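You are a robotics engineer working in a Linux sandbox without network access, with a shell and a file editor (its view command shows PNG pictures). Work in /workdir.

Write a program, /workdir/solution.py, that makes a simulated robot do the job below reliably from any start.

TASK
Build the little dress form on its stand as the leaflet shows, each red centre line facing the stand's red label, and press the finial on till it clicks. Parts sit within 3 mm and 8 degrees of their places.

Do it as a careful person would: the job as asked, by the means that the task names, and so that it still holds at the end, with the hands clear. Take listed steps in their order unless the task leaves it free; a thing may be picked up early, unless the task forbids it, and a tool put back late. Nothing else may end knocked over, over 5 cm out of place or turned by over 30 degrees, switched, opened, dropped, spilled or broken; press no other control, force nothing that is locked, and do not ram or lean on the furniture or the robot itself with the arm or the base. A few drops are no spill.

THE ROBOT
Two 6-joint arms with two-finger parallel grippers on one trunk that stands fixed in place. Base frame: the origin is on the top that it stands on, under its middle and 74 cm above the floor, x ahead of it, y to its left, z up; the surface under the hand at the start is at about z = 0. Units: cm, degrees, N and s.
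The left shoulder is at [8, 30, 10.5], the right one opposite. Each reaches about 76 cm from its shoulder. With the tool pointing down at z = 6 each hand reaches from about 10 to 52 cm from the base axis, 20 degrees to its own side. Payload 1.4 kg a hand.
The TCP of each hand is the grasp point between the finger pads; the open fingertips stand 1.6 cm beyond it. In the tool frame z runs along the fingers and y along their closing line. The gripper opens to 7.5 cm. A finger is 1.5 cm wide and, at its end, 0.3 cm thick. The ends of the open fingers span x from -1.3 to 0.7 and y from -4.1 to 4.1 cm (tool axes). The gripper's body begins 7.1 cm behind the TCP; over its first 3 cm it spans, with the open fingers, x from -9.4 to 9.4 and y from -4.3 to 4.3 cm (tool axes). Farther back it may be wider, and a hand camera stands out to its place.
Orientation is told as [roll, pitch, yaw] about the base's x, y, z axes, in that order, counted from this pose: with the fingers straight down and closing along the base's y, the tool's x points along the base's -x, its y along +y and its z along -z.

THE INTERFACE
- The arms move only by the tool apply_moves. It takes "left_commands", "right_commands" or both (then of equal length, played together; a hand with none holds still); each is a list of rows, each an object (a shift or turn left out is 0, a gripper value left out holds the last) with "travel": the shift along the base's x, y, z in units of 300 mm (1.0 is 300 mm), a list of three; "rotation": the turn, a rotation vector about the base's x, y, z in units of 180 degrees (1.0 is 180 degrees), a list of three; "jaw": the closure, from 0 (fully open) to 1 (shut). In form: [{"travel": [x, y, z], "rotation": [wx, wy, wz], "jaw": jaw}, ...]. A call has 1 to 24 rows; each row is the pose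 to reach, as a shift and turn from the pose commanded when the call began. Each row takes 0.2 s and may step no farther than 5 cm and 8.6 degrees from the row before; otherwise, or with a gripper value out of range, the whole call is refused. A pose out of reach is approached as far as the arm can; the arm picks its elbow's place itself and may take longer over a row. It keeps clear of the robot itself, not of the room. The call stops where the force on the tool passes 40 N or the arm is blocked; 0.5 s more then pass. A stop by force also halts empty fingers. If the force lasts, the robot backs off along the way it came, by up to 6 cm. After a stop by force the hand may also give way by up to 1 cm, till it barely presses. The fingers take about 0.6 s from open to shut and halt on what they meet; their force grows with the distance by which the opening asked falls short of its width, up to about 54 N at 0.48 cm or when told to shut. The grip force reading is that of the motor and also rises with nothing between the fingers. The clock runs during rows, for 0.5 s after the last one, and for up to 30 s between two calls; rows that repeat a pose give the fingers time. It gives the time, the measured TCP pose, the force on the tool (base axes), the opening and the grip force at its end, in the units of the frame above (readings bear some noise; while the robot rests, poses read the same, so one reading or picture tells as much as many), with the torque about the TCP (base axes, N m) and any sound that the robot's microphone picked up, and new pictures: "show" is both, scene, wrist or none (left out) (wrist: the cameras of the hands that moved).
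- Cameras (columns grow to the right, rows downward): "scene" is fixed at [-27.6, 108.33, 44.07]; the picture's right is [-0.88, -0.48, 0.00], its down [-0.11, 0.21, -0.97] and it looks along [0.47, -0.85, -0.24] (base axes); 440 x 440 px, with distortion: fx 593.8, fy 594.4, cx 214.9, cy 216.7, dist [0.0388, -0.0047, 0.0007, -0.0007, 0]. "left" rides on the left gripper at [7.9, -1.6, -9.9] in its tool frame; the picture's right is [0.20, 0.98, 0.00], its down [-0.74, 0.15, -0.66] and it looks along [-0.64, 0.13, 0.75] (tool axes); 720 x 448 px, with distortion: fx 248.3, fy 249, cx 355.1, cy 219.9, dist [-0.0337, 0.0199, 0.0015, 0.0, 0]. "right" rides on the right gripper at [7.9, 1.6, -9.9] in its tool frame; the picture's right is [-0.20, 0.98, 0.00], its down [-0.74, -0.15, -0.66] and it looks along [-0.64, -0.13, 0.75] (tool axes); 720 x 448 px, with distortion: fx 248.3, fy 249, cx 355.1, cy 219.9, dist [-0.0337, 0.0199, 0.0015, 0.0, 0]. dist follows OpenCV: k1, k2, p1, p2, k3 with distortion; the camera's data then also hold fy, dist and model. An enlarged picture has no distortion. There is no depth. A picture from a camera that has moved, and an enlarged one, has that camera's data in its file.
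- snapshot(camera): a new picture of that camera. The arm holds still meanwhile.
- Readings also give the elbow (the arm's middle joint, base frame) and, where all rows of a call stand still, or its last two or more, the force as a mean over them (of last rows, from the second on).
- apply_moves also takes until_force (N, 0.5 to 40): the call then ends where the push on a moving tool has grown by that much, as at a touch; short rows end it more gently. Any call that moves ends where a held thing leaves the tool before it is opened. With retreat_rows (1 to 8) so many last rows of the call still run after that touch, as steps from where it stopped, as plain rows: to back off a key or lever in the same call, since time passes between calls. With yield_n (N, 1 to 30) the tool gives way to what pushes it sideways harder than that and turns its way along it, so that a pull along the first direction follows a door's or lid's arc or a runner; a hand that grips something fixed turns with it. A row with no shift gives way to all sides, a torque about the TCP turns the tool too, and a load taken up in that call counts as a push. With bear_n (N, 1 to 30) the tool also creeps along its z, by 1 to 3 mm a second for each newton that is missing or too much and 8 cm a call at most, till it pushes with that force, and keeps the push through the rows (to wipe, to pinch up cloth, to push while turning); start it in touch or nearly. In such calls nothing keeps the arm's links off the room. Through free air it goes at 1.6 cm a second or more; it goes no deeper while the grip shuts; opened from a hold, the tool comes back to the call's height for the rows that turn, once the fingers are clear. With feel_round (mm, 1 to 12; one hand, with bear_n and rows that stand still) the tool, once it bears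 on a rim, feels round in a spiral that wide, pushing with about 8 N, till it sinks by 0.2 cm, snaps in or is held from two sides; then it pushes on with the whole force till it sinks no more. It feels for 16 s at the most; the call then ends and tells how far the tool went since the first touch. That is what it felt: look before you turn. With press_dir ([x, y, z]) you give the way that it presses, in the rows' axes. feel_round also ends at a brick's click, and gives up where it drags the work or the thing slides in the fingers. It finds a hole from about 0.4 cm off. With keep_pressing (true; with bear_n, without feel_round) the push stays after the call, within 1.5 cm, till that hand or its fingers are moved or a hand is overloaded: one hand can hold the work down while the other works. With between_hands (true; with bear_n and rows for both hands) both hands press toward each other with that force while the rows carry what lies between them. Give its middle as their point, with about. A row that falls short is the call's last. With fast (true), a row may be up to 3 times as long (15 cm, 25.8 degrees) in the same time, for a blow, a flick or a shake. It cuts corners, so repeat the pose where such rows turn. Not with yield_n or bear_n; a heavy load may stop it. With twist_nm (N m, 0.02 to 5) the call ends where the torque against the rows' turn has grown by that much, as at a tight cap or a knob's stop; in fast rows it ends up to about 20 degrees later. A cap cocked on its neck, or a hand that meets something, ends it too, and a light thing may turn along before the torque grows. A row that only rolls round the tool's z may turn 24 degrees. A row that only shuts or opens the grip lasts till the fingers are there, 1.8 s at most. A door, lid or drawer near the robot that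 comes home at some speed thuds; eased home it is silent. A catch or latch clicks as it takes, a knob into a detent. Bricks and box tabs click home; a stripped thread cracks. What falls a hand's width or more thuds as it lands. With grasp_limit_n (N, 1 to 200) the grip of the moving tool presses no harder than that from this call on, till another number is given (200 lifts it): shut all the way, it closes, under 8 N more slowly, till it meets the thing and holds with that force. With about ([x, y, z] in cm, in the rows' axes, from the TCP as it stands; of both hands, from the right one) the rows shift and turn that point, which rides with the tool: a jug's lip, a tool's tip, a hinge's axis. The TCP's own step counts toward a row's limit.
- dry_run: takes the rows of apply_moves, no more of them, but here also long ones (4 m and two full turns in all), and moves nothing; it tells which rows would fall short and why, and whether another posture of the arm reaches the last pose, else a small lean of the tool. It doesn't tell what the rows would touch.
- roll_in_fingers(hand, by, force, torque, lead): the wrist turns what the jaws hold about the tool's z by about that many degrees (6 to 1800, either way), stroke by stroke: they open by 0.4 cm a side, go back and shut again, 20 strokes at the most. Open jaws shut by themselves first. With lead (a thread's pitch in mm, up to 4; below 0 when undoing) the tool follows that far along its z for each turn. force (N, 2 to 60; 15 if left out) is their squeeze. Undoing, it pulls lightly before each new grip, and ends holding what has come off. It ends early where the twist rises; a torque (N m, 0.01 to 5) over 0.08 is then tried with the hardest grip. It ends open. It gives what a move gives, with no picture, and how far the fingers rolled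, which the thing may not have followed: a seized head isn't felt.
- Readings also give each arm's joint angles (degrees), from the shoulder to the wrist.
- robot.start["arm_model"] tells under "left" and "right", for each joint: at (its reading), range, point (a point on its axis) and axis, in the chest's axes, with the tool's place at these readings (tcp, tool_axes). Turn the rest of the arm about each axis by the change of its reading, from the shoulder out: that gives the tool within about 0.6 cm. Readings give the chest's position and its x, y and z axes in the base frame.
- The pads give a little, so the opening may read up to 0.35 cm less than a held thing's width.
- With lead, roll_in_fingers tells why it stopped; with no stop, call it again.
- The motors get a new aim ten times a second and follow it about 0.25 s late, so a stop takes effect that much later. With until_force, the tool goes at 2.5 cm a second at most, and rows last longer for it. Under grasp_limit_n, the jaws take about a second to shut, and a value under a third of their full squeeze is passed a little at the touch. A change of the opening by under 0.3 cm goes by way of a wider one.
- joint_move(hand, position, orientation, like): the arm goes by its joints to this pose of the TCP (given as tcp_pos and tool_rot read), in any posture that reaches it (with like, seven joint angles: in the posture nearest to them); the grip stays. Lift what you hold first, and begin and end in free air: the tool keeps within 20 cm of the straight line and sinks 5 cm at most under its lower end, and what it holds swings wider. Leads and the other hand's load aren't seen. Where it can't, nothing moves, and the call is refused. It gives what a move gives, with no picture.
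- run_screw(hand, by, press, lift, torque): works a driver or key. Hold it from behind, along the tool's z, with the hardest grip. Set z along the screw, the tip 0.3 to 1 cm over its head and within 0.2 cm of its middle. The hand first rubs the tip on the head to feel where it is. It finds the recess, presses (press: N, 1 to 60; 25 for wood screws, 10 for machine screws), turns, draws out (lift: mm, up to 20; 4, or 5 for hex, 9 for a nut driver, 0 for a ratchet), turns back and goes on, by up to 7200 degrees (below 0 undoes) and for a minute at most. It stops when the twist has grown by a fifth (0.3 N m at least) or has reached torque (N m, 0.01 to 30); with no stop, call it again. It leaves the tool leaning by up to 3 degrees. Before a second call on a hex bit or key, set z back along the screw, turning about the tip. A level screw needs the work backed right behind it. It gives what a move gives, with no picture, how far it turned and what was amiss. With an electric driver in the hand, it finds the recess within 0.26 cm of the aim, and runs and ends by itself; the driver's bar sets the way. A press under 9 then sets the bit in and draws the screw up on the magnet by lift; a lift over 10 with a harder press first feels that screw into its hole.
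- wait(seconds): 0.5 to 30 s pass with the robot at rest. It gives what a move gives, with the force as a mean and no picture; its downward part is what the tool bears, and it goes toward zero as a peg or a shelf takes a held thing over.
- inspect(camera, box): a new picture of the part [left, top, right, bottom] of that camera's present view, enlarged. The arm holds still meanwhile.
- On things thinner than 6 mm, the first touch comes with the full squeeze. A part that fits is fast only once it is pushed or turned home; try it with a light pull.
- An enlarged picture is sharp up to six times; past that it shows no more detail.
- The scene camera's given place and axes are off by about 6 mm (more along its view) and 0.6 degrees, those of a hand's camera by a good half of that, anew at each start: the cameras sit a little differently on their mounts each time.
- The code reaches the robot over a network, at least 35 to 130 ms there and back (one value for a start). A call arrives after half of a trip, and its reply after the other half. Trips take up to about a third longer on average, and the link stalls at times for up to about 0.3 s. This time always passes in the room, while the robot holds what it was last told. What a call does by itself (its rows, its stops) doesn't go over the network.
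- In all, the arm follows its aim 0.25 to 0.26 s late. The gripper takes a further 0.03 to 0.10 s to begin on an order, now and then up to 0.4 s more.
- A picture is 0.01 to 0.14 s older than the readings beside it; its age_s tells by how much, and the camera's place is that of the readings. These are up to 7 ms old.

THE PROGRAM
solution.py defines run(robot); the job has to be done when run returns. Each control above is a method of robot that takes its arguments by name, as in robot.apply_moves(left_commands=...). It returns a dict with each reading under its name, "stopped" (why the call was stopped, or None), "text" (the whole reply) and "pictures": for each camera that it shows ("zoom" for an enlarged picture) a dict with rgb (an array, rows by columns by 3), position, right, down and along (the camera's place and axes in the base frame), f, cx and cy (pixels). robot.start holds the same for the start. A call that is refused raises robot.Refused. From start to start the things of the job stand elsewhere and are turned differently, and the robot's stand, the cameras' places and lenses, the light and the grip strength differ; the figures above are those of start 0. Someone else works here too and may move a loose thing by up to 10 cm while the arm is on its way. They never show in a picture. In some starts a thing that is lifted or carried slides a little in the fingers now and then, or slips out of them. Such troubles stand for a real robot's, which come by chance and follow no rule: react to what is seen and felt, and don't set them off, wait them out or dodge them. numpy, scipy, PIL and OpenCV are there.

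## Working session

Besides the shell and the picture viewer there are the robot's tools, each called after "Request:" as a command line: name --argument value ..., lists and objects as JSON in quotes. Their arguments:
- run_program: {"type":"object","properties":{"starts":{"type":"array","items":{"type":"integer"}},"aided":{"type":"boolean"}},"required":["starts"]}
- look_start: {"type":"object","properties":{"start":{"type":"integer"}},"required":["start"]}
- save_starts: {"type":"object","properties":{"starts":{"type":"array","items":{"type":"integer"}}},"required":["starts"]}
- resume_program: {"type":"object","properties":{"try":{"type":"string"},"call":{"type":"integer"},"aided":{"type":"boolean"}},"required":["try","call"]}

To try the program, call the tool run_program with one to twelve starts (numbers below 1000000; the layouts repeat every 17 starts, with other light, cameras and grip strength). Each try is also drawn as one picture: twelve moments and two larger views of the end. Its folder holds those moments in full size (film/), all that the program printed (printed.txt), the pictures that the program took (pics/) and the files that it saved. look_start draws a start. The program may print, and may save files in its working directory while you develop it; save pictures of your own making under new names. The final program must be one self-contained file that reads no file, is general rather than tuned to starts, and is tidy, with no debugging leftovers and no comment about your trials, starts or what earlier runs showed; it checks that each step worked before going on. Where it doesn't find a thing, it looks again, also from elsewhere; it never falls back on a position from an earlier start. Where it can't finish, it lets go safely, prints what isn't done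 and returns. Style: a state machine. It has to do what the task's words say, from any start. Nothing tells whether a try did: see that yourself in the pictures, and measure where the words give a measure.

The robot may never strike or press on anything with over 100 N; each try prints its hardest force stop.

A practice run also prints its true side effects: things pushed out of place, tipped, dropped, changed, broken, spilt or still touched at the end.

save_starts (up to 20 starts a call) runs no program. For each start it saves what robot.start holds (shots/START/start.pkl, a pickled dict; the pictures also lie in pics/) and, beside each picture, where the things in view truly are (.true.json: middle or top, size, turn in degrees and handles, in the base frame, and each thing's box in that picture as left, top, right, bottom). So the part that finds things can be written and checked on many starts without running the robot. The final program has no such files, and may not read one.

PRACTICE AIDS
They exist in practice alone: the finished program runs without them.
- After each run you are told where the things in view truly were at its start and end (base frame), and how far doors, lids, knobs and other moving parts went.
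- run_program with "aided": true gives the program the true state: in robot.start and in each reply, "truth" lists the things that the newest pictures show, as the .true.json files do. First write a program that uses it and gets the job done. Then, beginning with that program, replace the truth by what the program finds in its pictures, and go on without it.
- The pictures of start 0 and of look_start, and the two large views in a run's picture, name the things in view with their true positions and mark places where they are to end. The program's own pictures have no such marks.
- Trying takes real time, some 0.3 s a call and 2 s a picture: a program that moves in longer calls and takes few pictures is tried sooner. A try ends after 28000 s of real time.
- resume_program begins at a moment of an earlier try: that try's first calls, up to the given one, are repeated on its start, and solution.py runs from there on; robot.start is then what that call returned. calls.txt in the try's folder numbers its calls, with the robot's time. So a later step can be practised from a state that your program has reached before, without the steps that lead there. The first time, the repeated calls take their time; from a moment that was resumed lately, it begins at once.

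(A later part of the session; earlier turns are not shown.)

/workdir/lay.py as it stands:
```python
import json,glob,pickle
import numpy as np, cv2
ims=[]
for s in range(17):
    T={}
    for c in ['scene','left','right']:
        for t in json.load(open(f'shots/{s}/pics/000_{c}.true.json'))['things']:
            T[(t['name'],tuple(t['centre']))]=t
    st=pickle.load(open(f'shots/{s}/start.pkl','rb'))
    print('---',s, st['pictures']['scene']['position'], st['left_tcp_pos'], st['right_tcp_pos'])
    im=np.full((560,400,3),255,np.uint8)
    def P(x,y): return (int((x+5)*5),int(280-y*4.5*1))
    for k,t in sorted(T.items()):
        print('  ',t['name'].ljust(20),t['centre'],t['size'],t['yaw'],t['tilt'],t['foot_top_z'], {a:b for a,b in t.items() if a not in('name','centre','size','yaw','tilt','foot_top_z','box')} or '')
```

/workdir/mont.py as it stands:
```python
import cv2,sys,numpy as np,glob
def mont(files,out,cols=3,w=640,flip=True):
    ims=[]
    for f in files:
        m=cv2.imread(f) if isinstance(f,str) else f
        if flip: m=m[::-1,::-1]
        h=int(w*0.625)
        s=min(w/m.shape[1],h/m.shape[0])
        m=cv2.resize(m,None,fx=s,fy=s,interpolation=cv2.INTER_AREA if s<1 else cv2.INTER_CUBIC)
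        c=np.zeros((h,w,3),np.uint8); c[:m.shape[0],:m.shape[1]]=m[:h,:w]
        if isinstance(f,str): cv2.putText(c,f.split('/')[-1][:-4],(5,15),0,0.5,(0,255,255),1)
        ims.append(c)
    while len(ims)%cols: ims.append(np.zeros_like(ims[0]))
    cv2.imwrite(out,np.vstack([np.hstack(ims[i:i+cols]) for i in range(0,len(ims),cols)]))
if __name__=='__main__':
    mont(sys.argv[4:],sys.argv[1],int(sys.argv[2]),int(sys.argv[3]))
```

```bash
cd /workdir; cat xlib.py e7.py t25.py fake.py mk.sh; python3 lay.py
```

```text
import pickle,time,io,os
np.set_printoptions(precision=2,suppress=True,linewidth=200)
NAMES=dict(hip='hip',waist='waist',bust='bust',neck='neck s',arm='arm',plate='plate',finial='finial',pole='pole',stand='small form',cage='cage')
def tkind(t):
    for k,n in NAMES.items():
        if n in t['name']: return k
def truth_pose(kind,t):
    off=dict(arm=[.33,0,0],hip=[0,-.13,0],bust=[0,.22,0]).get(kind,[0,0,0])
    return pose(np.r_[t['centre'][:2],max(t['foot_top_z'][0],.6) if t['foot_top_z'][0]>.3 else 0]+rz(t['yaw'])@off,rz(t['yaw']))
_gs=gripper_shape
def gripper_shape(*a):
    s=_gs(*a); s.key=a; return s
def show(T): return '%s yaw %.1f lean %.1f'%(T[:3,3],yaw_of(T),lean_of(T))
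KNOWN={'stopped','text','clock','chest position','chest axes','pictures','arm_model','truth'}|{h+'_'+k for h in HANDS for k in ('tcp_pos','tool_rot','force','wrist_torque','finger_gap','grasp_force','joint angles','elbow')}
CALLS=[]; T0=time.time()
class Counter:
    def __init__(self,robot,n=0): self.r=robot; self.n=n; self.start=robot.start; self.Refused=robot.Refused; self.last={}
    def __getattr__(self,name):
        f=getattr(self.r,name)
        def g(**k):
            self.n+=1; t=time.time(); rep=f(**k); self.last=rep; CALLS.append((self.n,name,k,{x:v for x,v in rep.items() if x not in ('pictures','text','arm_model')},time.time()-t))
            extra=[x for x in rep if x not in KNOWN and not any(w in x for w in ('mean force','joints allow','taken','cx and cy'))]
            if extra: print('   [%d] extra'%self.n,{x:rep[x] for x in extra})
            if rep.get('stopped'): print('   [%d] stopped:'%self.n,rep['stopped'])
            return rep
        return g
def unpack_lens(png,f,centre,dist):
    return Lens(dict(rgb=cv2.imdecode(png,1),f=f[0],fy=f[1],cx=centre[0],cy=centre[1],dist=dist))
def save(path,obj,robot=None):
    G={id(v):k for k,v in globals().items() if isinstance(v,type) and getattr(v,'__module__',None)==Thing.__module__}
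    G.update({id(ROUND):'ROUND',id(SQUARE):'SQUARE'})
    S={id(v):k for k,v in SHAPES.items()}; J={id(v):k for k,v in enumerate(STEPS)}
    class Pk(pickle.Pickler):
        def persistent_id(self,o):
            if robot is not None and o is robot: return ('robot',)
            if id(o) in G: return ('g',G[id(o)])
            if id(o) in S: return ('s',S[id(o)])
            if id(o) in J: return ('j',J[id(o)])
            if isinstance(o,Shape) and hasattr(o,'key'): return ('k',o.key)
            if isinstance(o,Lens):
                if not hasattr(o,'png'): o.png=cv2.imencode('.png',o.rgb)[1]
                return ('l',(o.png,o.f,o.centre,o.distortion))
    with open(path,'wb') as f: Pk(f).dump(obj)
def load(path,robot=None):
    lenses={}
    class Un(pickle.Unpickler):
        def persistent_load(self,p):
            if p[0]=='l':
                if id(p[1][0]) not in lenses: lenses[id(p[1][0])]=unpack_lens(*p[1])
                return lenses[id(p[1][0])]
            return robot if p[0]=='robot' else globals()[p[1]] if p[0]=='g' else SHAPES[p[1]] if p[0]=='s' else STEPS[p[1]] if p[0]=='j' else gripper_shape(*p[1])
    return Un(open(path,'rb')).load()
JOB=[None]; NPIC=[0]; PICS=True
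def true_of(thing):
    rd=JOB[0].rig.readings if JOB[0] else {}
    c=[t for t in rd.get('truth') or [] if tkind(t)==thing.kind]; b=TRUEBOARD
    if not c or not b: return ''
    T=pose(b[0])@inverse(JOB[0].room.board)@thing.pose; P=carry(T,thing.shape.skin); m=(P.max(0)+P.min(0))/2 if is_lying(T) else carry(T,thing.shape.middle)
    t=min(c,key=lambda t:np.linalg.norm(t['centre']-m))
    return ' TRUE d%s yaw %.0f tilt %.0f'%(m-t['centre'],t['yaw'],t['tilt'])+' (own yaw %.0f)'%yaw_of(T)
TRUEBOARD=[]
def overlay(shot,things,others=()):
    im=np.ascontiguousarray(shot.lens.rgb[...,::-1])
    for tr in trace_all(things,[shot],others,0.1):
        for u,s in zip(shot.project(tr.P),tr.support()):
            cv2.circle(im,(int(u[0]*16),int(u[1]*16)),14,(0,255,0) if s>.4 else (255,0,255),-1,cv2.LINE_AA,4)
    return im
def fmt(x):
    if isinstance(x,Thing): return x.kind+' '+show(x.pose)+true_of(x)
    if isinstance(x,Leg): return '%s grip yaw %.0f tilt %.0f w %.1f %s %s'%(x.arm.hand,yaw_of(x.grip@pose(R=FINGERS_DOWN)),180-lean_of(x.grip),x.width,'FINAL' if x.final else 'stage',show(x.goal))
    return str(x)
def log(tag,*a):
    job=JOB[0]
    if tag=='STATE':
        job=JOB[0]=a[1]; r=job.rig.robot
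        if not TRUEBOARD: TRUEBOARD.extend([t['centre'][:2]+[0] for t in r.start.get('truth') or [] if 'board' in t['name']][:1])
        print('==',a[0].name,job.name,'call',r.n,'clock',job.rig.readings.get('clock'),'real %.0f cpu %.0f'%(time.time()-T0,time.process_time()),flush=True)
        if PICS and a[0].name in ('CHOOSE','SEARCH','RECOVER','AUDIT'): save('state_%04d_%s.pkl'%(r.n,a[0].name),job,r)
    elif tag.strip()=='refit':
        kind,s,trial,shots,others=a; NPIC[0]+=1; n=job.rig.robot.n if job else 0
        print(tag,s,'#%d'%n,fmt(trial[0]))
        if PICS:
            cv2.imwrite('fit_%04d_%s.jpg'%(n,kind),np.hstack([overlay(z,trial,others) for z in shots[:3]]),[cv2.IMWRITE_JPEG_QUALITY,80])
    else: print(tag,*map(fmt,a))
_identify=Eyes.identify
def identify(self,finder):
    r=self.rig.robot; save('finder_%04d.pkl'%r.n,(self,[m.shot for m in finder.maps],finder.cells),r); _identify(self,finder)
Eyes.identify=identify
def run(robot):
    robot=Counter(robot)
    try: Job(robot).run()
    finally: pickle.dump(CALLS,open('calls.pkl','wb'))
# offline run of the state machine with ideal perception
exec(open('/workdir/fake.py').read())
exec(open('xlib.py').read()); PICS=False
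VERBOSE=os.environ.get('V')
_log=log
def log(tag,*a):
    if tag=='STATE': JOB[0]=a[1]
    if VERBOSE: _log(tag,*a)
    elif tag=='TROUBLE': print('   TROUBLE',a[0])
    elif tag.strip()=='plan': print('  ',a[0],a[1],fmt(a[2]),'%.1f'%time.process_time())
    elif 'viewpoint' in tag: print(tag,*a)
LYING={}
if os.path.exists('lying.pkl'): LYING=pickle.load(open('lying.pkl','rb'))
def survey(self):
    room=self.room; T=self.rig.robot.truth
    room.board=pose([t['centre'][:2]+[0] for t in T if 'board' in t['name']][0]); th=[]
    for t in T:
        k=tkind(t)
        if k:
            at=truth_pose(k,t)
            if t['tilt']>45: at=LYING.get(N%17,resting(room,k,rz(t['yaw'])@attitudes(k)[0],np.array([t['centre']]))[0])
            th.append(Thing(k,SHAPES[k],at))
        if k=='pole': th.append(Thing('holder',SHAPES['holder'],truth_pose(k,t)))
    th.sort(key=lambda t:t.pose[1,3]); room.things=list(th)
    for name in KIT:
        c=[t for t in th if t.kind==kind_of(name)]
        if c: th.remove(c[0])
        else: c=[Thing(kind_of(name),SHAPES[kind_of(name)],np.eye(4))]; c[0].pose=pose(self.planner.free_spots(c[0],room.board[:3,3])[0]); room.things+=c; print('   invented',name)
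        self.parts[name]=c[0]
    room.unseen=0
    for h,a in self.rig.arms.items():
        a.anchor=a.shot_of(Lens(self.rig.robot.start['pictures'][h]),a.model.camera(a.motors),spread(1,1)); a.follow([joints_for(h,x,9) for x in (a.tool,lifted(a.tool@pose(R=ry(-22)),6),lookout(h,0))])
    HOOK(self)
    return State.CHOOSE
HOOK=lambda job:None
Job.survey=survey
Arm.snapshot=lambda self:None
Arm.zoom=lambda self,p:None
Eyes.check_round=lambda self,s:[]
Eyes.confirm=lambda self,t,a:np.eye(4)
Eyes.measure_load=lambda self,*a:np.eye(4)
def refit(self,part,shots,starts,*a): part.pose=starts[1][0]; return 1
Eyes.refit=refit
support=lambda *a:(1,100)
_open=Arm.open_to
Arm.open_to=lambda self,g:_open(self,g or JOB[0].leg.width)
def press(self): self.push(0,10); self.clicked=True; return State.RELEASE
Job.press=press
Job.seat=lambda self:(self.push(0,10),State.RELEASE)[1]
def play(n):
    global N; N=n
    print('--- layout',n); t0=time.process_time(); robot=Fake(n); job=Job(robot); job.run(); print('   legs',job.legs,'clock %.0f calls %d cpu %.0f'%(robot.clock,robot.n,time.process_time()-t0)); return job
if __name__=='__main__':
    for n in map(int,sys.argv[1:]): play(n)
exec(open('/workdir/dev.py').read())
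import json
class Fake:
    """kinematic stand-in for planning tests"""
    def __init__(self,n):
        st=pickle.load(open('/workdir/shots/%d/start.pkl'%n,'rb')); self.start=st; self.rd={k:v for k,v in st.items()}
        T={}
        for c in ['scene','left','right']:
            for t in json.load(open(f'/workdir/shots/{n}/pics/000_{c}.true.json'))['things']: T[(t['name'],tuple(t['centre']))]=t
        self.truth=list(T.values()); self.clock=0; self.n=0
    def apply_moves(self,**k):
        self.n+=1
        for h in HANDS:
            rows=k.get(h+'_commands')
            if not rows: continue
            T0=read_pose(self.rd,h); prev=np.zeros(6); assert len(rows)<=24
            for r in rows:
                d=np.r_[np.array(r.get('rotation',[0,0,0]))*np.pi,np.array(r.get('travel',[0,0,0]))*30]
                dd=apart(nudged(T0,d),nudged(T0,prev)); assert dd[0]<=5 and dd[1]<=8.6,dd; prev=d
                q=joints_for(h,nudged(T0,d),9)
                if joint_room(q)<0: print('   !! joint limit',q)
                if 'jaw' in r: self.rd[h+'_finger_gap']=7.5*(1-r['jaw'])
            T=nudged(T0,prev); self.rd[h+'_tcp_pos']=T[:3,3].tolist(); self.rd[h+'_tool_rot']=Rotation.from_matrix(T[:3,:3]@FINGERS_DOWN).as_euler('xyz',degrees=True).tolist()
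            self.clock+=.2*len(rows)+.5
        return dict(self.rd,stopped=None)
    def wait(self,seconds): self.n+=1; return dict(self.rd,stopped=None)
    def snapshot(self,camera): self.n+=1; return dict(self.rd,stopped=None)
    class Refused(Exception): pass
#!/bin/bash
cat src/[a-y]_*.py xlib.py $1 > solution.py
--- 0 [-27.6  108.33  44.07] [39.8, 29.63, 12.43] [39.61, -29.64, 12.46]
   blue project board   [35.6, -2.0, 1.4] [68.0, 38.0, 2.8] -90.0 0 [0.0, 2.8] 
   bust section         [34.6, 23.6, 4.8] [10.2, 5.8, 8.4] -16.0 0 [0.6, 9.0] 
   dress form leaflet   [65.4, -2.0, 13.3] [42.0, 19.3, 26.5] -90.0 0 [0.0, 26.5] 
   form arm             [33.8, 37.1, 3.6] [3.0, 2.7, 7.2] 0.0 0 [0.0, 7.2] 
   form arm             [52.2, -21.3, 4.2] [3.0, 2.7, 7.2] -79.0 0 [0.6, 7.8] 
   hip section          [46.6, -8.8, 4.0] [9.0, 5.7, 6.8] -180.0 0 [0.6, 7.4] 
   neck plate           [19.7, -15.8, 1.0] [3.0, 3.0, 0.8] 92.0 0 [0.6, 1.4] 
   neck section         [37.6, -31.8, 2.5] [3.3, 2.8, 3.9] -88.0 0 [0.6, 4.5] 
   skirt cage           [30.0, 9.1, 2.1] [8.8, 5.6, 3.1] -16.0 0 [0.5, 3.6] 
   small form stand     [31.6, -2.0, 2.6] [11.6, 9.3, 4.0] -90.0 0 [0.6, 4.6] 
   square form pole     [45.6, 11.0, 5.4] [1.8, 1.8, 9.6] -90.0 0 [0.6, 10.2] 
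   waist section        [8.8, -10.3, 2.2] [7.3, 4.8, 4.4] -83.0 0 [0.0, 4.4] 
   wooden finial        [49.0, -34.2, 2.1] [2.3, 2.3, 3.0] -135.0 0 [0.6, 3.6] 
--- 1 [-45.53 106.4   45.49] [39.93, 29.6, 11.41] [39.61, -29.7, 12.13]
   blue project board   [35.6, 18.0, 1.4] [68.0, 38.0, 2.8] -90.0 0 [0.0, 2.8] 
   bust section         [45.3, 19.0, 4.8] [10.2, 5.8, 8.4] -166.0 0 [0.6, 9.0] 
   dress form leaflet   [65.6, 16.4, 13.3] [42.0, 19.3, 26.5] -90.0 0 [0.0, 26.5] 
   form arm             [19.3, 50.0, 4.2] [3.0, 2.7, 7.2] 136.0 0 [0.6, 7.8] 
   form arm             [24.2, -20.8, 3.6] [3.0, 2.7, 7.2] 100.0 0 [0.0, 7.2] 
   hip section          [42.3, -16.5, 4.0] [9.0, 5.7, 6.8] -103.0 8 [-0.1, 8.0] 
   neck plate           [17.2, -5.4, 1.0] [3.0, 3.0, 0.8] 39.0 0 [0.6, 1.4] 
   neck section         [32.2, 31.7, 2.5] [3.3, 2.8, 3.9] 29.0 0 [0.6, 4.5] 
   skirt cage           [19.0, 35.7, 2.1] [8.8, 5.6, 3.1] -25.0 0 [0.5, 3.6] 
   small form stand     [31.6, 18.0, 2.6] [11.6, 9.3, 4.0] -90.0 0 [0.6, 4.6] 
   square form pole     [45.6, 31.0, 5.4] [1.8, 1.8, 9.6] -90.0 0 [0.6, 10.2] 
   waist section        [38.1, 43.4, 2.8] [7.3, 4.8, 4.4] -58.0 0 [0.6, 5.0] 
   wooden finial        [28.7, -12.4, 2.1] [2.3, 2.3, 3.0] -167.0 0 [0.6, 3.6] 
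--- 2 [  7.61 -80.1   34.01] [25.0, 48.74, 11.15] [39.85, -29.62, 11.82]
   blue project board   [35.6, 8.0, 1.4] [68.0, 38.0, 2.8] -90.0 0 [0.0, 2.8] 
   bust section         [19.9, 35.7, 4.8] [10.2, 5.8, 8.4] 70.0 0 [0.6, 9.0] 
   form arm             [47.2, 2.0, 4.2] [3.0, 2.7, 7.2] -167.0 0 [0.6, 7.8] 
   form arm             [52.0, 30.0, 4.2] [3.0, 2.7, 7.2] -52.0 0 [0.6, 7.8] 
   hip section          [47.1, -24.3, 4.0] [9.0, 5.7, 6.8] 159.0 0 [0.6, 7.4] 
   neck plate           [32.3, -24.0, 1.0] [3.0, 3.0, 0.8] -48.0 0 [0.6, 1.4] 
   neck section         [24.1, -18.8, 2.5] [3.3, 2.8, 3.9] -120.0 0 [0.6, 4.5] 
   skirt cage           [48.2, 13.8, 2.1] [8.8, 5.6, 3.1] -98.0 0 [0.5, 3.6] 
   small form stand     [31.6, 8.0, 2.6] [11.6, 9.3, 4.0] -90.0 0 [0.6, 4.6] 
   square form pole     [45.6, 21.0, 5.4] [1.8, 1.8, 9.6] -90.0 0 [0.6, 10.2] 
   waist section        [44.9, 39.6, 2.8] [7.3, 4.8, 4.4] -89.0 0 [0.6, 5.0] 
   wooden finial        [40.7, 9.8, 2.1] [2.3, 2.3, 3.0] -11.0 0 [0.6, 3.6] 
--- 3 [ -62.87 -118.3    76.06] [39.87, 29.62, 11.11] [39.86, -29.62, 11.91]
   blue project board   [35.6, 8.0, 1.4] [68.0, 38.0, 2.8] -90.0 0 [0.0, 2.8] 
   bust section         [40.6, 35.7, 4.8] [10.2, 5.8, 8.4] -89.0 0 [0.6, 9.0] 
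   dress form leaflet   [65.4, 8.0, 13.3] [42.0, 19.3, 26.5] -90.0 0 [0.0, 26.5] 
   form arm             [27.0, -29.8, 3.6] [3.0, 2.7, 7.2] 24.0 0 [0.0, 7.2] 
   form arm             [35.4, 17.4, 4.2] [3.0, 2.7, 7.2] -65.0 0 [0.6, 7.8] 
   hip section          [49.1, -18.9, 4.0] [9.0, 5.7, 6.8] 121.0 0 [0.6, 7.4] 
   neck plate           [41.1, -2.2, 1.0] [3.0, 3.0, 0.8] -103.0 0 [0.6, 1.4] 
   neck section         [48.8, 11.7, 2.5] [3.3, 2.8, 3.9] 19.0 0 [0.6, 4.5] 
   skirt cage           [18.7, 39.1, 2.1] [8.8, 5.6, 3.1] 54.0 0 [0.5, 3.6] 
   small form stand     [31.6, 8.0, 2.6] [11.6, 9.3, 4.0] -90.0 0 [0.6, 4.6] 
   square form pole     [45.6, 21.0, 5.4] [1.8, 1.8, 9.6] -90.0 0 [0.6, 10.2] 
   waist section        [32.0, 26.5, 2.8] [7.3, 4.8, 4.4] -129.0 0 [0.6, 5.0] 
   wooden finial        [39.0, -8.3, 2.1] [2.3, 2.3, 3.0] 45.0 0 [0.6, 3.6] 
--- 4 [ -0.32  28.5  133.13] [39.88, 29.62, 10.88] [39.92, -29.6, 11.66]
   blue project board   [35.6, 8.0, 1.4] [68.0, 38.0, 2.8] -90.0 0 [0.0, 2.8] 
   bust section         [49.7, 34.2, 4.8] [10.2, 5.8, 8.4] 84.0 0 [0.6, 9.0] 
   dress form leaflet   [65.4, 8.0, 13.3] [42.0, 19.3, 26.5] -90.0 0 [0.0, 26.5] 
   form arm             [30.6, 46.2, 3.6] [3.0, 2.7, 7.2] -136.0 0 [0.0, 7.2] 
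   form arm             [51.1, 1.6, 4.2] [3.0, 2.7, 7.2] -147.0 0 [0.6, 7.8] 
   hip section          [35.8, -23.4, 4.0] [9.0, 5.7, 6.8] 70.0 0 [0.6, 7.4] 
   neck plate           [21.4, -15.7, 1.0] [3.0, 3.0, 0.8] -117.0 0 [0.6, 1.4] 
   neck section         [11.5, -12.3, 1.9] [3.3, 2.8, 3.9] -9.0 0 [0.0, 3.9] 
   skirt cage           [20.9, 2.4, 2.1] [8.8, 5.6, 3.1] 91.0 0 [0.5, 3.6] 
   small form stand     [31.6, 8.0, 2.6] [11.6, 9.3, 4.0] -90.0 0 [0.6, 4.6] 
   square form pole     [45.6, 21.0, 5.4] [1.8, 1.8, 9.6] -90.0 0 [0.6, 10.2] 
   waist section        [15.9, 15.1, 2.7] [7.3, 4.8, 4.4] 109.0 12 [-0.2, 5.6] 
   wooden finial        [47.5, -5.4, 2.1] [2.3, 2.3, 3.0] 36.0 0 [0.6, 3.6] 
--- 5 [  3.75   4.36 103.79] [39.71, 29.65, 11.23] [39.84, -29.61, 11.89]
   blue project board   [35.6, -12.0, 1.4] [68.0, 38.0, 2.8] -90.0 0 [0.0, 2.8] 
   bust section         [46.6, -7.7, 4.8] [10.2, 5.8, 8.4] -139.0 0 [0.6, 9.0] 
   dress form leaflet   [65.8, -11.4, 13.3] [42.0, 19.3, 26.5] -89.0 0 [0.0, 26.5] 
   form arm             [11.6, -17.2, 1.4] [3.0, 2.7, 7.2] 87.0 91 [-0.4, 3.2] 
   form arm             [27.6, 24.8, 3.6] [3.0, 2.7, 7.2] 32.0 0 [0.0, 7.2] 
   hip section          [23.4, -27.8, 4.0] [9.0, 5.7, 6.8] -59.0 0 [0.6, 7.4] 
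   neck plate           [23.6, -0.7, 1.0] [3.0, 3.0, 0.8] -32.0 0 [0.6, 1.4] 
   neck section         [31.2, -0.7, 2.5] [3.3, 2.8, 3.9] -102.0 0 [0.6, 4.5] 
   skirt cage           [42.3, 20.9, 2.1] [8.8, 5.6, 3.1] 90.0 0 [0.5, 3.6] 
   small form stand     [31.6, -12.0, 2.6] [11.6, 9.3, 4.0] -90.0 0 [0.6, 4.6] 
   square form pole     [45.6, 1.0, 5.4] [1.8, 1.8, 9.6] -90.0 0 [0.6, 10.2] 
   waist section        [20.8, 11.0, 2.8] [7.3, 4.8, 4.4] -121.0 0 [0.6, 5.0] 
   wooden finial        [24.1, -10.1, 2.1] [2.3, 2.3, 3.0] -177.0 0 [0.6, 3.6] 
--- 6 [ -78.23 -107.56   41.65] [39.77, 29.63, 11.16] [39.88, -29.62, 11.85]
   blue project board   [35.6, 8.0, 1.4] [68.0, 38.0, 2.8] -90.0 0 [0.0, 2.8] 
   bust section         [48.3, 32.0, 4.8] [10.2, 5.8, 8.4] -27.0 0 [0.6, 9.0] 
   dress form leaflet   [65.4, 8.0, 13.3] [42.0, 19.3, 26.5] -90.0 0 [0.0, 26.5] 
   form arm             [39.0, 13.5, 4.2] [3.0, 2.7, 7.2] 87.0 0 [0.6, 7.8] 
   form arm             [42.0, 45.4, 3.6] [3.0, 2.7, 7.2] -176.0 0 [0.0, 7.2] 
   hip section          [30.3, -21.3, 4.0] [9.0, 5.7, 6.8] -88.0 0 [0.6, 7.4] 
   neck plate           [49.6, -6.2, 1.0] [3.0, 3.0, 0.8] 99.0 0 [0.6, 1.4] 
   neck section         [30.3, 18.0, 2.5] [3.3, 2.8, 3.9] -70.0 0 [0.6, 4.5] 
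   skirt cage           [19.0, 5.2, 2.1] [8.8, 5.6, 3.1] 89.0 0 [0.5, 3.6] 
   small form stand     [31.6, 8.0, 2.6] [11.6, 9.3, 4.0] -90.0 0 [0.6, 4.6] 
   square form pole     [45.6, 21.0, 5.4] [1.8, 1.8, 9.6] -90.0 0 [0.6, 10.2] 
   teal project board   [36.7, 8.0, -19.1] [68.0, 42.0, 0.6] -90.0 0 [-19.4, -18.8] 
   waist section        [33.9, 30.6, 2.8] [7.3, 4.8, 4.4] -122.0 0 [0.6, 5.0] 
   wooden finial        [22.5, -22.9, 2.1] [2.3, 2.3, 3.0] 162.0 0 [0.6, 3.6] 
--- 7 [ -69.35 -109.12   69.91] [39.94, 29.64, 12.14] [39.77, -29.61, 11.47]
   blue project board   [35.6, 3.0, 1.4] [68.0, 38.0, 2.8] -90.0 0 [0.0, 2.8] 
   bust section         [35.4, 19.1, 4.8] [10.2, 5.8, 8.4] -165.0 0 [0.6, 9.0] 
   dress form leaflet   [65.4, 3.0, 13.3] [42.0, 19.3, 26.5] -90.0 0 [0.0, 26.5] 
   form arm             [22.0, 24.7, 4.2] [3.0, 2.7, 7.2] -25.0 0 [0.6, 7.8] 
   hip section          [41.2, -19.6, 4.0] [9.0, 5.7, 6.8] -93.0 0 [0.6, 7.4] 
   neck plate           [20.3, -6.1, 1.0] [3.0, 3.0, 0.8] 83.0 0 [0.6, 1.4] 
   neck section         [39.3, 9.1, 2.5] [3.3, 2.8, 3.9] -96.0 0 [0.6, 4.5] 
   skirt cage           [23.5, 39.4, 1.8] [8.8, 5.6, 3.1] -162.0 7 [-0.2, 3.8] 
   small form stand     [31.6, 3.0, 2.6] [11.6, 9.3, 4.0] -90.0 0 [0.6, 4.6] 
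   square form pole     [45.6, 16.0, 5.4] [1.8, 1.8, 9.6] -90.0 0 [0.6, 10.2] 
   waist section        [6.8, 16.1, 2.2] [7.3, 4.8, 4.4] -145.0 0 [0.0, 4.4] 
   wooden finial        [22.1, 5.8, 2.1] [2.3, 2.3, 3.0] -173.0 0 [0.6, 3.6] 
--- 8 [  6.66 -21.4  105.11] [39.89, 29.65, 11.95] [39.94, -29.65, 11.02]
   blue project board   [35.6, 3.0, 1.4] [68.0, 38.0, 2.8] -90.0 0 [0.0, 2.8] 
   bust section         [27.6, 21.1, 4.8] [10.2, 5.8, 8.4] -137.0 0 [0.6, 9.0] 
   dress form leaflet   [65.4, 3.0, 13.3] [42.0, 19.3, 26.5] -90.0 0 [0.0, 26.5] 
   form arm             [35.0, 36.2, 4.2] [3.0, 2.7, 7.2] 37.0 0 [0.6, 7.8] 
   form arm             [51.8, -17.9, 4.2] [3.0, 2.7, 7.2] -68.0 0 [0.6, 7.8] 
   hip section          [47.3, -31.9, 3.9] [9.0, 5.7, 6.8] -67.0 7 [-0.1, 8.0] 
   neck plate           [27.4, -15.7, 1.0] [3.0, 3.0, 0.8] 103.0 0 [0.6, 1.4] 
   neck section         [40.9, 8.1, 2.5] [3.3, 2.8, 3.9] -23.0 0 [0.6, 4.5] 
   skirt cage           [13.9, -2.1, 1.8] [8.8, 5.6, 3.1] 121.0 6 [-0.3, 3.8] 
   small form stand     [31.6, 3.0, 2.6] [11.6, 9.3, 4.0] -90.0 0 [0.6, 4.6] 
   square form pole     [45.6, 16.0, 5.4] [1.8, 1.8, 9.6] -90.0 0 [0.6, 10.2] 
   waist section        [1.9, 16.7, 2.2] [7.3, 4.8, 4.4] 14.0 0 [0.0, 4.4] 
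   wooden finial        [51.4, -9.9, 2.1] [2.3, 2.3, 3.0] 96.0 0 [0.6, 3.6] 
--- 9 [-0.71 -9.6  98.64] [39.73, 29.57, 11.21] [39.83, -29.61, 11.93]
   blue project board   [35.6, -2.0, 1.4] [68.0, 38.0, 2.8] -90.0 0 [0.0, 2.8] 
   bust section         [47.3, 30.9, 4.8] [10.2, 5.8, 8.4] -161.0 0 [0.6, 9.0] 
   dress form leaflet   [65.5, 1.1, 13.3] [42.0, 19.3, 26.5] -90.0 0 [0.0, 26.5] 
   form arm             [39.8, -15.4, 4.2] [3.0, 2.7, 7.2] -154.0 0 [0.6, 7.8] 
   form arm             [42.7, 1.5, 4.2] [3.0, 2.7, 7.2] -40.0 0 [0.6, 7.8] 
   hip section          [47.5, -28.4, 4.0] [9.0, 5.7, 6.8] 127.0 0 [0.6, 7.4] 
   neck plate           [17.1, -16.7, 1.0] [3.0, 3.0, 0.8] -162.0 0 [0.6, 1.4] 
   neck section         [35.7, -23.2, 2.5] [3.3, 2.8, 3.9] -115.0 0 [0.6, 4.5] 
   skirt cage           [17.5, 29.2, 2.1] [8.8, 5.6, 3.1] 166.0 0 [0.5, 3.6] 
   small form stand     [31.6, -2.0, 2.6] [11.6, 9.3, 4.0] -90.0 0 [0.6, 4.6] 
   square form pole     [45.6, 11.0, 5.4] [1.8, 1.8, 9.6] -90.0 0 [0.6, 10.2] 
   waist section        [20.2, -0.3, 2.8] [7.3, 4.8, 4.4] -35.0 0 [0.6, 5.0] 
   wooden finial        [30.9, 6.9, 2.1] [2.3, 2.3, 3.0] -55.0 0 [0.6, 3.6] 
--- 10 [-41.28 102.49  46.22] [39.55, 29.73, 11.7] [39.82, -29.65, 11.92]
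   blue project board   [35.6, -2.0, 1.4] [68.0, 38.0, 2.8] -90.0 0 [0.0, 2.8] 
   bust section         [50.2, 31.1, 4.8] [10.2, 5.8, 8.4] -131.0 0 [0.6, 9.0] 
   dress form leaflet   [65.4, -2.0, 13.3] [42.0, 19.3, 26.5] -90.0 0 [0.0, 26.5] 
   form arm             [22.3, -23.9, 4.2] [3.0, 2.7, 7.2] 112.0 0 [0.6, 7.8] 
   form arm             [33.8, 36.9, 1.3] [3.0, 2.7, 7.2] 177.0 89 [-0.5, 3.2] 
   hip section          [20.9, -1.7, 4.0] [9.0, 5.7, 6.8] -172.0 0 [0.6, 7.4] 
   neck plate           [40.4, -9.7, 1.0] [3.0, 3.0, 0.8] -152.0 0 [0.6, 1.4] 
   neck section         [41.0, 12.6, 2.5] [3.3, 2.8, 3.9] -26.0 0 [0.6, 4.5] 
   skirt cage           [25.1, -14.2, 2.1] [8.8, 5.6, 3.1] -45.0 0 [0.5, 3.6] 
   small form stand     [31.6, -2.0, 2.6] [11.6, 9.3, 4.0] -90.0 0 [0.6, 4.6] 
   square form pole     [45.6, 11.0, 5.4] [1.8, 1.8, 9.6] -90.0 0 [0.6, 10.2] 
   waist section        [37.9, 33.0, 2.7] [7.3, 4.8, 4.4] -76.0 8 [-0.1, 5.4] 
   wooden finial        [42.2, -1.2, 2.1] [2.3, 2.3, 3.0] -160.0 0 [0.6, 3.6] 
--- 11 [ 6.71 -8.22 95.42] [39.85, 29.59, 11.24] [39.86, -29.65, 11.91]
   blue project board   [35.6, 8.0, 1.4] [68.0, 38.0, 2.8] -90.0 0 [0.0, 2.8] 
   bust section         [46.5, 12.5, 4.8] [10.2, 5.8, 8.4] -77.0 0 [0.6, 9.0] 
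   dress form leaflet   [65.9, 9.2, 13.3] [42.0, 19.3, 26.5] -89.0 0 [0.0, 26.5] 
   form arm             [17.8, 6.2, 4.2] [3.0, 2.7, 7.2] 32.0 0 [0.6, 7.8] 
   form arm             [49.1, 1.0, 4.2] [3.0, 2.7, 7.2] 103.0 0 [0.6, 7.8] 
   hip section          [47.7, -12.4, 4.0] [9.0, 5.7, 6.8] 121.0 0 [0.6, 7.4] 
   neck plate           [35.4, -12.2, 1.0] [3.0, 3.0, 0.8] -13.0 0 [0.6, 1.4] 
   neck section         [15.6, -1.7, 2.3] [3.3, 2.8, 3.9] -124.0 18 [-0.2, 4.8] 
   skirt cage           [38.9, 33.4, 2.1] [8.8, 5.6, 3.1] 25.0 0 [0.5, 3.6] 
   small form stand     [31.6, 8.0, 2.6] [11.6, 9.3, 4.0] -90.0 0 [0.6, 4.6] 
   square form pole     [45.6, 21.0, 5.4] [1.8, 1.8, 9.6] -90.0 0 [0.6, 10.2] 
   waist section        [33.4, 24.4, 2.8] [7.3, 4.8, 4.4] -11.0 0 [0.6, 5.0] 
   wooden finial        [38.5, 17.3, 2.1] [2.3, 2.3, 3.0] 35.0 0 [0.6, 3.6] 
--- 12 [-14.18 -93.76  44.28] [39.58, 29.71, 13.1] [39.92, -29.67, 11.42]
   blue project board   [35.6, -12.0, 1.4] [68.0, 38.0, 2.8] -90.0 0 [0.0, 2.8] 
   bust section         [47.5, 15.2, 4.8] [10.2, 5.8, 8.4] -85.0 0 [0.6, 9.0] 
   dress form leaflet   [65.4, -12.0, 13.3] [42.0, 19.3, 26.5] -90.0 0 [0.0, 26.5] 
   form arm             [7.1, -13.6, 3.6] [3.0, 2.7, 7.2] 81.0 0 [0.0, 7.2] 
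   form arm             [16.8, 12.3, 4.2] [3.0, 2.7, 7.2] -91.0 0 [0.6, 7.8] 
   hip section          [32.5, -48.1, 3.8] [9.0, 5.7, 6.8] 8.0 7 [-0.1, 7.6] 
   neck plate           [46.9, -42.4, 1.0] [3.0, 3.0, 0.8] 65.0 0 [0.6, 1.4] 
   neck section         [43.1, -13.2, 2.5] [3.3, 2.8, 3.9] 157.0 0 [0.6, 4.5] 
   skirt cage           [14.2, 20.2, 1.8] [8.8, 5.6, 3.1] 150.0 6 [-0.2, 3.9] 
   small form stand     [31.6, -12.0, 2.6] [11.6, 9.3, 4.0] -90.0 0 [0.6, 4.6] 
   square form pole     [45.6, 1.0, 5.4] [1.8, 1.8, 9.6] -90.0 0 [0.6, 10.2] 
   waist section        [29.7, 22.8, 2.7] [7.3, 4.8, 4.4] -85.0 8 [0.0, 5.4] 
   wooden finial        [7.8, -4.5, 1.5] [2.3, 2.3, 3.0] -55.0 0 [0.0, 3.0] 
--- 13 [ 6.25  2.26 99.1 ] [39.75, 29.66, 11.25] [39.9, -29.66, 11.92]
   blue project board   [35.6, -2.0, 1.4] [68.0, 38.0, 2.8] -90.0 0 [0.0, 2.8] 
   bust section         [50.8, 27.5, 4.8] [10.2, 5.8, 8.4] -144.0 0 [0.6, 9.0] 
   dress form leaflet   [65.4, -2.0, 13.3] [42.0, 19.3, 26.5] -90.0 0 [0.0, 26.5] 
   form arm             [25.2, 8.9, 4.2] [3.0, 2.7, 7.2] -39.0 0 [0.6, 7.8] 
   form arm             [39.2, -2.9, 4.2] [3.0, 2.7, 7.2] 171.0 0 [0.6, 7.8] 
   hip section          [38.0, -37.0, 3.9] [9.0, 5.7, 6.8] -11.0 10 [-0.1, 7.9] 
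   neck plate           [21.6, 0.5, 1.0] [3.0, 3.0, 0.8] 0.0 0 [0.6, 1.4] 
   neck section         [27.4, -11.8, 2.5] [3.3, 2.8, 3.9] 147.0 0 [0.6, 4.5] 
   skirt cage           [36.9, 26.6, 2.1] [8.8, 5.6, 3.1] -112.0 0 [0.5, 3.6] 
   small form stand     [31.6, -2.0, 2.6] [11.6, 9.3, 4.0] -90.0 0 [0.6, 4.6] 
   square form pole     [45.6, 11.0, 5.4] [1.8, 1.8, 9.6] -90.0 0 [0.6, 10.2] 
   waist section        [14.9, 16.2, 2.6] [7.3, 4.8, 4.4] -179.0 7 [0.0, 5.2] 
   wooden finial        [26.1, -24.0, 2.1] [2.3, 2.3, 3.0] -86.0 0 [0.6, 3.6] 
--- 14 [ -76.3  -110.29   62.92] [39.77, 29.6, 11.19] [39.87, -29.64, 11.88]
   blue project board   [35.6, 3.0, 1.4] [68.0, 38.0, 2.8] -90.0 0 [0.0, 2.8] 
   bust section         [45.1, 36.3, 4.8] [10.2, 5.8, 8.4] -94.0 0 [0.6, 9.0] 
   dress form leaflet   [65.4, 3.0, 13.3] [42.0, 19.3, 26.5] -90.0 0 [0.0, 26.5] 
   form arm             [18.8, -4.6, 4.2] [3.0, 2.7, 7.2] -129.0 0 [0.6, 7.8] 
   form arm             [54.0, 27.2, 4.2] [3.0, 2.7, 7.2] -7.0 0 [0.6, 7.8] 
   hip section          [38.2, -20.6, 4.0] [9.0, 5.7, 6.8] -123.0 0 [0.6, 7.4] 
   neck plate           [41.7, 5.9, 1.0] [3.0, 3.0, 0.8] 59.0 0 [0.6, 1.4] 
   neck section         [25.1, -7.8, 2.5] [3.3, 2.8, 3.9] -41.0 0 [0.6, 4.5] 
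   skirt cage           [20.0, 8.0, 2.1] [8.8, 5.6, 3.1] 5.0 0 [0.5, 3.6] 
   small form stand     [31.6, 3.0, 2.6] [11.6, 9.3, 4.0] -90.0 0 [0.6, 4.6] 
   square form pole     [45.6, 16.0, 5.4] [1.8, 1.8, 9.6] -90.0 0 [0.6, 10.2] 
   waist section        [38.6, 13.6, 2.8] [7.3, 4.8, 4.4] 4.0 0 [0.6, 5.0] 
--- 15 [-75.22 111.64  71.37] [39.8, 29.63, 11.24] [39.84, -29.66, 11.91]
   blue project board   [35.6, -2.0, 1.4] [68.0, 38.0, 2.8] -90.0 0 [0.0, 2.8] 
   bust section         [36.2, 10.0, 4.8] [10.2, 5.8, 8.4] -23.0 0 [0.6, 9.0] 
   dress form leaflet   [65.4, -2.0, 13.3] [42.0, 19.3, 26.5] -90.0 0 [0.0, 26.5] 
   form arm             [10.7, -13.9, 3.6] [3.0, 2.7, 7.2] 68.0 0 [0.0, 7.2] 
   form arm             [19.5, 0.5, 4.2] [3.0, 2.7, 7.2] -30.0 0 [0.6, 7.8] 
   hip section          [45.1, -1.9, 4.0] [9.0, 5.7, 6.8] -87.0 0 [0.6, 7.4] 
   neck plate           [37.2, -13.6, 1.0] [3.0, 3.0, 0.8] -46.0 0 [0.6, 1.4] 
   neck section         [36.6, -21.2, 2.5] [3.3, 2.8, 3.9] 15.0 0 [0.6, 4.5] 
   skirt cage           [19.2, 10.0, 2.1] [8.8, 5.6, 3.1] -38.0 0 [0.5, 3.6] 
   small form stand     [31.6, -2.0, 2.6] [11.6, 9.3, 4.0] -90.0 0 [0.6, 4.6] 
   square form pole     [45.6, 11.0, 5.4] [1.8, 1.8, 9.6] -90.0 0 [0.6, 10.2] 
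   waist section        [47.2, 29.3, 2.8] [7.3, 4.8, 4.4] -167.0 0 [0.6, 5.0] 
   wooden finial        [49.3, 9.2, 2.1] [2.3, 2.3, 3.0] 91.0 0 [0.6, 3.6] 
--- 16 [ -72.73 -116.76   55.14] [39.68, 29.62, 11.21] [39.88, -29.69, 11.88]
   blue project board   [35.6, 8.0, 1.4] [68.0, 38.0, 2.8] -90.0 0 [0.0, 2.8] 
   bust section         [43.0, 29.9, 4.8] [10.2, 5.8, 8.4] -161.0 0 [0.6, 9.0] 
   dress form leaflet   [65.4, 8.0, 13.3] [42.0, 19.3, 26.5] -90.0 0 [0.0, 26.5] 
   form arm             [22.3, -23.8, 4.2] [3.0, 2.7, 7.2] -35.0 0 [0.6, 7.8] 
   form arm             [37.1, 21.5, 4.2] [3.0, 2.7, 7.2] -71.0 0 [0.6, 7.8] 
   neck plate           [42.2, -2.4, 1.0] [3.0, 3.0, 0.8] 88.0 0 [0.6, 1.4] 
   neck section         [35.2, -17.8, 2.5] [3.3, 2.8, 3.9] 137.0 0 [0.6, 4.5] 
   skirt cage           [13.7, 12.9, 1.8] [8.8, 5.6, 3.1] 11.0 5 [-0.2, 3.8] 
   small form stand     [31.6, 8.0, 2.6] [11.6, 9.3, 4.0] -90.0 0 [0.6, 4.6] 
   square form pole     [45.6, 21.0, 5.4] [1.8, 1.8, 9.6] -90.0 0 [0.6, 10.2] 
   waist section        [37.6, 38.2, 2.8] [7.3, 4.8, 4.4] -3.0 0 [0.6, 5.0] 
   wooden finial        [17.9, -8.4, 2.1] [2.3, 2.3, 3.0] -30.0 0 [0.6, 3.6] 
```

```bash
cd /workdir; grep -n -E "^---|Not done|built|legs|TROUBLE|invented|viewpoint" off1.txt | awk -F: '{k=$2$3} k!=p{print} {p=k}' | cut -c1-170; cat dev.py viz.py
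```

```text
1:--- layout 0
13:The form is built and the finial has clicked.
14:   legs 12 clock 379 calls 262 cpu 26
15:--- layout 1
29:The form is built and the finial has clicked.
30:   legs 14 clock 450 calls 309 cpu 17
31:--- layout 2
45:The form is built and the finial has clicked.
46:   legs 14 clock 442 calls 294 cpu 19
47:--- layout 4
61:The form is built and the finial has clicked.
62:   legs 14 clock 427 calls 295 cpu 21
63:--- layout 5
80:The form is built and the finial has clicked.
81:   legs 17 clock 502 calls 341 cpu 30
82:--- layout 6
99:The form is built and the finial has clicked.
100:   legs 17 clock 508 calls 340 cpu 27
101:--- layout 7
102:   invented second arm
113:   TROUBLE there is no way to take the first arm
128:Not done: first arm, second arm, neck, plate, finial not in place (there is no way to take the first arm).
129:   legs 18 clock 275 calls 193 cpu 18
130:--- layout 8
144:The form is built and the finial has clicked.
145:   legs 14 clock 418 calls 291 cpu 28
146:--- layout 9
148:   TROUBLE the left arm finds no way out
178:Not done: pole, cage, hip, waist, bust, first arm, second arm, neck, plate, finial not in place (the left arm finds no way out).
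179:   legs 16 clock 27 calls 33 cpu 108
180:--- layout 10
195:The form is built and the finial has clicked.
196:   legs 15 clock 448 calls 308 cpu 36
197:--- layout 11
213:The form is built and the finial has clicked.
214:   legs 16 clock 492 calls 326 cpu 40
215:--- layout 12
218:   TROUBLE there is no way for the left arm
220:   no viewpoint 0
289:Not done: cage, hip, waist, bust, first arm, second arm, neck, plate, finial not in place (there is no way for the left arm).
290:   legs 71 clock 1012 calls 984 cpu 87
291:--- layout 13
308:The form is built and the finial has clicked.
309:   legs 17 clock 507 calls 339 cpu 39
310:--- layout 14
311:   invented finial
import glob,pickle,time,sys,os
for _f in sorted(glob.glob('/workdir/src/[a-y]_*.py')): exec(compile(open(_f).read(),_f,'exec'))
np.set_printoptions(precision=2,suppress=True,linewidth=200)
def read_pose(rd,h): return pose(rd[h+'_tcp_pos'],Rotation.from_euler('xyz',rd[h+'_tool_rot'],degrees=True).as_matrix()@FINGERS_DOWN)
def log(*a): print(*a)
exec(open('/workdir/dev.py').read())
exec(open('/workdir/xlib.py').read())
from mont import mont
def draw(shot,things,others=(),zoom=1,col=None):
    im=np.ascontiguousarray(shot.lens.rgb[...,::-1])
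    if zoom!=1: im=cv2.resize(im,None,fx=zoom,fy=zoom,interpolation=cv2.INTER_CUBIC)
    for tr in trace_all(things,[shot],others,0.1):
        for u,s in zip(shot.project(tr.P),tr.support()):
            u=(u+.5)*zoom-.5
            cv2.circle(im,(int(u[0]*16),int(u[1]*16)),12,col or ((0,255,0) if s>.4 else (255,0,255)),-1,cv2.LINE_AA,4)
    return im
def survey(n):
    rig,shots,truth=load(sorted(glob.glob('/workdir/runs/*_start%d/survey.pkl'%n))[-1])
    b=[t for t in truth if 'board' in t['name']][0]; W=rig.room.board@inverse(pose(b['centre'][:2]+[0]))
    return rig,shots,truth,W
```

```bash
cd /workdir; awk '/--- layout 7/,/--- layout 8/' off1.txt | head -40 | cut -c1-150; awk '/--- layout 9/,/--- layout 10/' off1.txt | head -20 | cut -c1-150;  awk '/--- layout 12/,/--- layout 13/' off1.txt | head -24 | cut -c1-150; ls runs; cat t26.py
```

```text
--- layout 7
   invented second arm
   neck -inf left grip yaw 45 tilt 15 w 2.6 stage [41.6 33.   0.6] yaw -40.0 lean 0.0 140.8
   finial -inf right grip yaw -105 tilt 10 w 2.2 stage [ 21.6 -17.    0.6] yaw 140.0 lean 0.0 141.6
   pole 4 left grip yaw 90 tilt 15 w 0.9 FINAL [31.6   3.    1.99] yaw 180.0 lean 0.0 142.1
   cage 4 left grip yaw 180 tilt 5 w 5.4 stage [31.6 28.   0.6] yaw 180.0 lean 0.0 143.6
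   cage 99 left grip yaw 180 tilt 20 w 5.4 FINAL [31.6   3.    6.59] yaw 90.0 lean 0.0 144.5
   hip 4 right grip yaw 180 tilt 30 w 1.2 FINAL [31.6   3.    9.57] yaw -90.0 lean 0.0 148.9
   waist 4 left grip yaw 90 tilt 10 w 2.4 stage [31.6 33.   0.6] yaw 0.0 lean 0.0 150.7
   waist 99 left grip yaw 0 tilt 35 w 1.1 FINAL [31.6  3.  15.2] yaw -90.0 lean 0.0 151.4
   bust 4 left grip yaw 90 tilt 55 w 1.3 FINAL [31.6   3.   18.42] yaw -90.0 lean 0.0 152.6
   first arm 4 None 154.7
   TROUBLE there is no way to take the first arm
   first arm 4 None 155.2
   TROUBLE there is no way to take the first arm
   first arm 4 None 155.6
   TROUBLE there is no way to take the first arm
   first arm 4 None 156.0
   TROUBLE there is no way to take the first arm
   first arm 4 None 156.5
   TROUBLE there is no way to take the first arm
   first arm 4 None 156.9
   TROUBLE there is no way to take the first arm
   first arm 4 None 157.3
   TROUBLE there is no way to take the first arm
   first arm 4 None 157.7
   TROUBLE there is no way to take the first arm
Not done: first arm, second arm, neck, plate, finial not in place (there is no way to take the first arm).
   legs 18 clock 275 calls 193 cpu 18
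--- layout 8
--- layout 9
   second arm -inf right grip yaw 155 tilt 45 w 2.4 stage [ 36.6 -32.    0.6] yaw -80.0 lean 0.0 185.9
   TROUBLE the left arm finds no way out
   second arm -inf right grip yaw 155 tilt 45 w 2.4 stage [ 36.6 -32.    0.6] yaw -80.0 lean 0.0 192.9
   TROUBLE the left arm finds no way out
   second arm -inf right grip yaw 155 tilt 45 w 2.4 stage [ 36.6 -32.    0.6] yaw -80.0 lean 0.0 199.8
   TROUBLE the left arm finds no way out
   second arm -inf right grip yaw 155 tilt 45 w 2.4 stage [ 36.6 -32.    0.6] yaw -80.0 lean 0.0 206.6
   TROUBLE the left arm finds no way out
   second arm -inf right grip yaw 155 tilt 45 w 2.4 stage [ 36.6 -32.    0.6] yaw -80.0 lean 0.0 213.4
   TROUBLE the left arm finds no way out
   second arm -inf right grip yaw 155 tilt 45 w 2.4 stage [ 36.6 -32.    0.6] yaw -80.0 lean 0.0 220.1
   TROUBLE the left arm finds no way out
   second arm -inf right grip yaw 155 tilt 45 w 2.4 stage [ 36.6 -32.    0.6] yaw -80.0 lean 0.0 226.7
   TROUBLE the left arm finds no way out
   second arm -inf right grip yaw 155 tilt 45 w 2.4 stage [ 36.6 -32.    0.6] yaw -80.0 lean 0.0 233.4
   TROUBLE the left arm finds no way out
   second arm -inf right grip yaw 155 tilt 45 w 2.4 stage [ 36.6 -32.    0.6] yaw -80.0 lean 0.0 240.0
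   TROUBLE the left arm finds no way out
   second arm -inf right grip yaw 155 tilt 45 w 2.4 stage [ 36.6 -32.    0.6] yaw -80.0 lean 0.0 246.6
--- layout 12
   neck -inf right grip yaw 120 tilt 10 w 2.7 stage [ 31.6 -32.    0.6] yaw -120.0 lean 0.0 370.8
   pole 4 left grip yaw 90 tilt 30 w 0.9 FINAL [ 31.6  -12.     1.99] yaw 180.0 lean 0.0 371.5
   TROUBLE there is no way for the left arm
   pole 4 right grip yaw 90 tilt 30 w 0.9 FINAL [ 31.6  -12.     1.99] yaw -90.0 lean 0.0 429.4
   no viewpoint 0
   cage 4 None 430.6
   second arm -inf right grip yaw 180 tilt 10 w 2.7 stage [ 21.6 -22.    0.6] yaw 120.0 lean 0.0 430.9
   second arm -inf right grip yaw 180 tilt 0 w 2.7 stage [ 21.6 -22.    0.6] yaw 120.0 lean 0.0 431.6
   second arm -inf right grip yaw 180 tilt 0 w 2.7 stage [ 21.6 -22.    0.6] yaw 120.0 lean 0.0 432.0
   second arm -inf right grip yaw 180 tilt 0 w 2.7 stage [ 21.6 -22.    0.6] yaw 120.0 lean 0.0 432.4
   second arm -inf right grip yaw 180 tilt 0 w 2.7 stage [ 21.6 -22.    0.6] yaw 120.0 lean 0.0 432.8
   second arm -inf right grip yaw 180 tilt 0 w 2.7 stage [ 21.6 -22.    0.6] yaw 120.0 lean 0.0 433.2
   second arm -inf right grip yaw 180 tilt 0 w 2.7 stage [ 21.6 -22.    0.6] yaw 120.0 lean 0.0 433.6
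   second arm -inf right grip yaw 180 tilt 0 w 2.7 stage [ 21.6 -22.    0.6] yaw 120.0 lean 0.0 434.0
   second arm -inf right grip yaw 180 tilt 0 w 2.7 stage [ 21.6 -22.    0.6] yaw 120.0 lean 0.0 434.4
   second arm -inf right grip yaw 180 tilt 0 w 2.7 stage [ 21.6 -22.    0.6] yaw 120.0 lean 0.0 434.7
   second arm -inf right grip yaw 180 tilt 0 w 2.7 stage [ 21.6 -22.    0.6] yaw 120.0 lean 0.0 435.1
   second arm -inf right grip yaw 180 tilt 0 w 2.7 stage [ 21.6 -22.    0.6] yaw 120.0 lean 0.0 435.5
   second arm -inf right grip yaw 180 tilt 0 w 2.7 stage [ 21.6 -22.    0.6] yaw 120.0 lean 0.0 435.9
   second arm -inf right grip yaw 180 tilt 0 w 2.7 stage [ 21.6 -22.    0.6] yaw 120.0 lean 0.0 436.3
   second arm -inf right grip yaw 180 tilt 0 w 2.7 stage [ 21.6 -22.    0.6] yaw 120.0 lean 0.0 436.7
   second arm -inf right grip yaw 180 tilt 0 w 2.7 stage [ 21.6 -22.    0.6] yaw 120.0 lean 0.0 437.1
   second arm -inf right grip yaw 180 tilt 0 w 2.7 stage [ 21.6 -22.    0.6] yaw 120.0 lean 0.0 437.5
002_start1
003_start11
004_start11
005_start11
006_start11
007_start3
008_start10
009_start3
010_start3
011_start3
012_start3
013_start3
014_start3
015_start3
016_start18
016_start22
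017_start20
exec(open('viz.py').read())
def rigs():
    for n in (18,22):
        rig,shots,truth,W=survey(n); yield n,rig,W
    job=load('runs/017_start20/state_0040_CHOOSE.pkl'); yield 20,job.rig,job.room.board@inverse(pose([35.6,8,0]))
for n,rig,W in rigs():
    A=[];B=[]
    print(n,show(W))
    for h,a in rig.arms.items():
        X=np.array([(inverse(W)@a.model.tool(s[0]))[:3,3] for s in a.model.sightings]); Y=np.array([forward(h,s[0])[0][:3,3] for s in a.model.sightings])
        print('  ',h,'true-read mean',(X-Y).mean(0),'sd',(X-Y).std(0),'foot',carry(inverse(W),a.model.foot+a.model.errors[10:13])-a.model.foot,a.model.errors[[0,15]]-[0,yaw_of(W)])
        A+=list(X);B+=list(Y)
    A=np.array(A)[:,:2];B=np.array(B)[:,:2]; a0,b0=A-A.mean(0),B-B.mean(0)
    th=np.degrees(np.arctan2((a0[:,0]*b0[:,1]-a0[:,1]*b0[:,0]).sum(),(a0*b0).sum())); T=pose([*(B.mean(0)-rz(th)[:2,:2]@A.mean(0)),0],rz(th)); print('   by tcp',show(T),carry(T,[[30,0,0],[15,35,0],[15,-35,0]])-[[30,0,0],[15,35,0],[15,-35,0]])
    print('   by feet',carry(W,[[30,0,0],[15,35,0],[15,-35,0]])-[[30,0,0],[15,35,0],[15,-35,0]])
```

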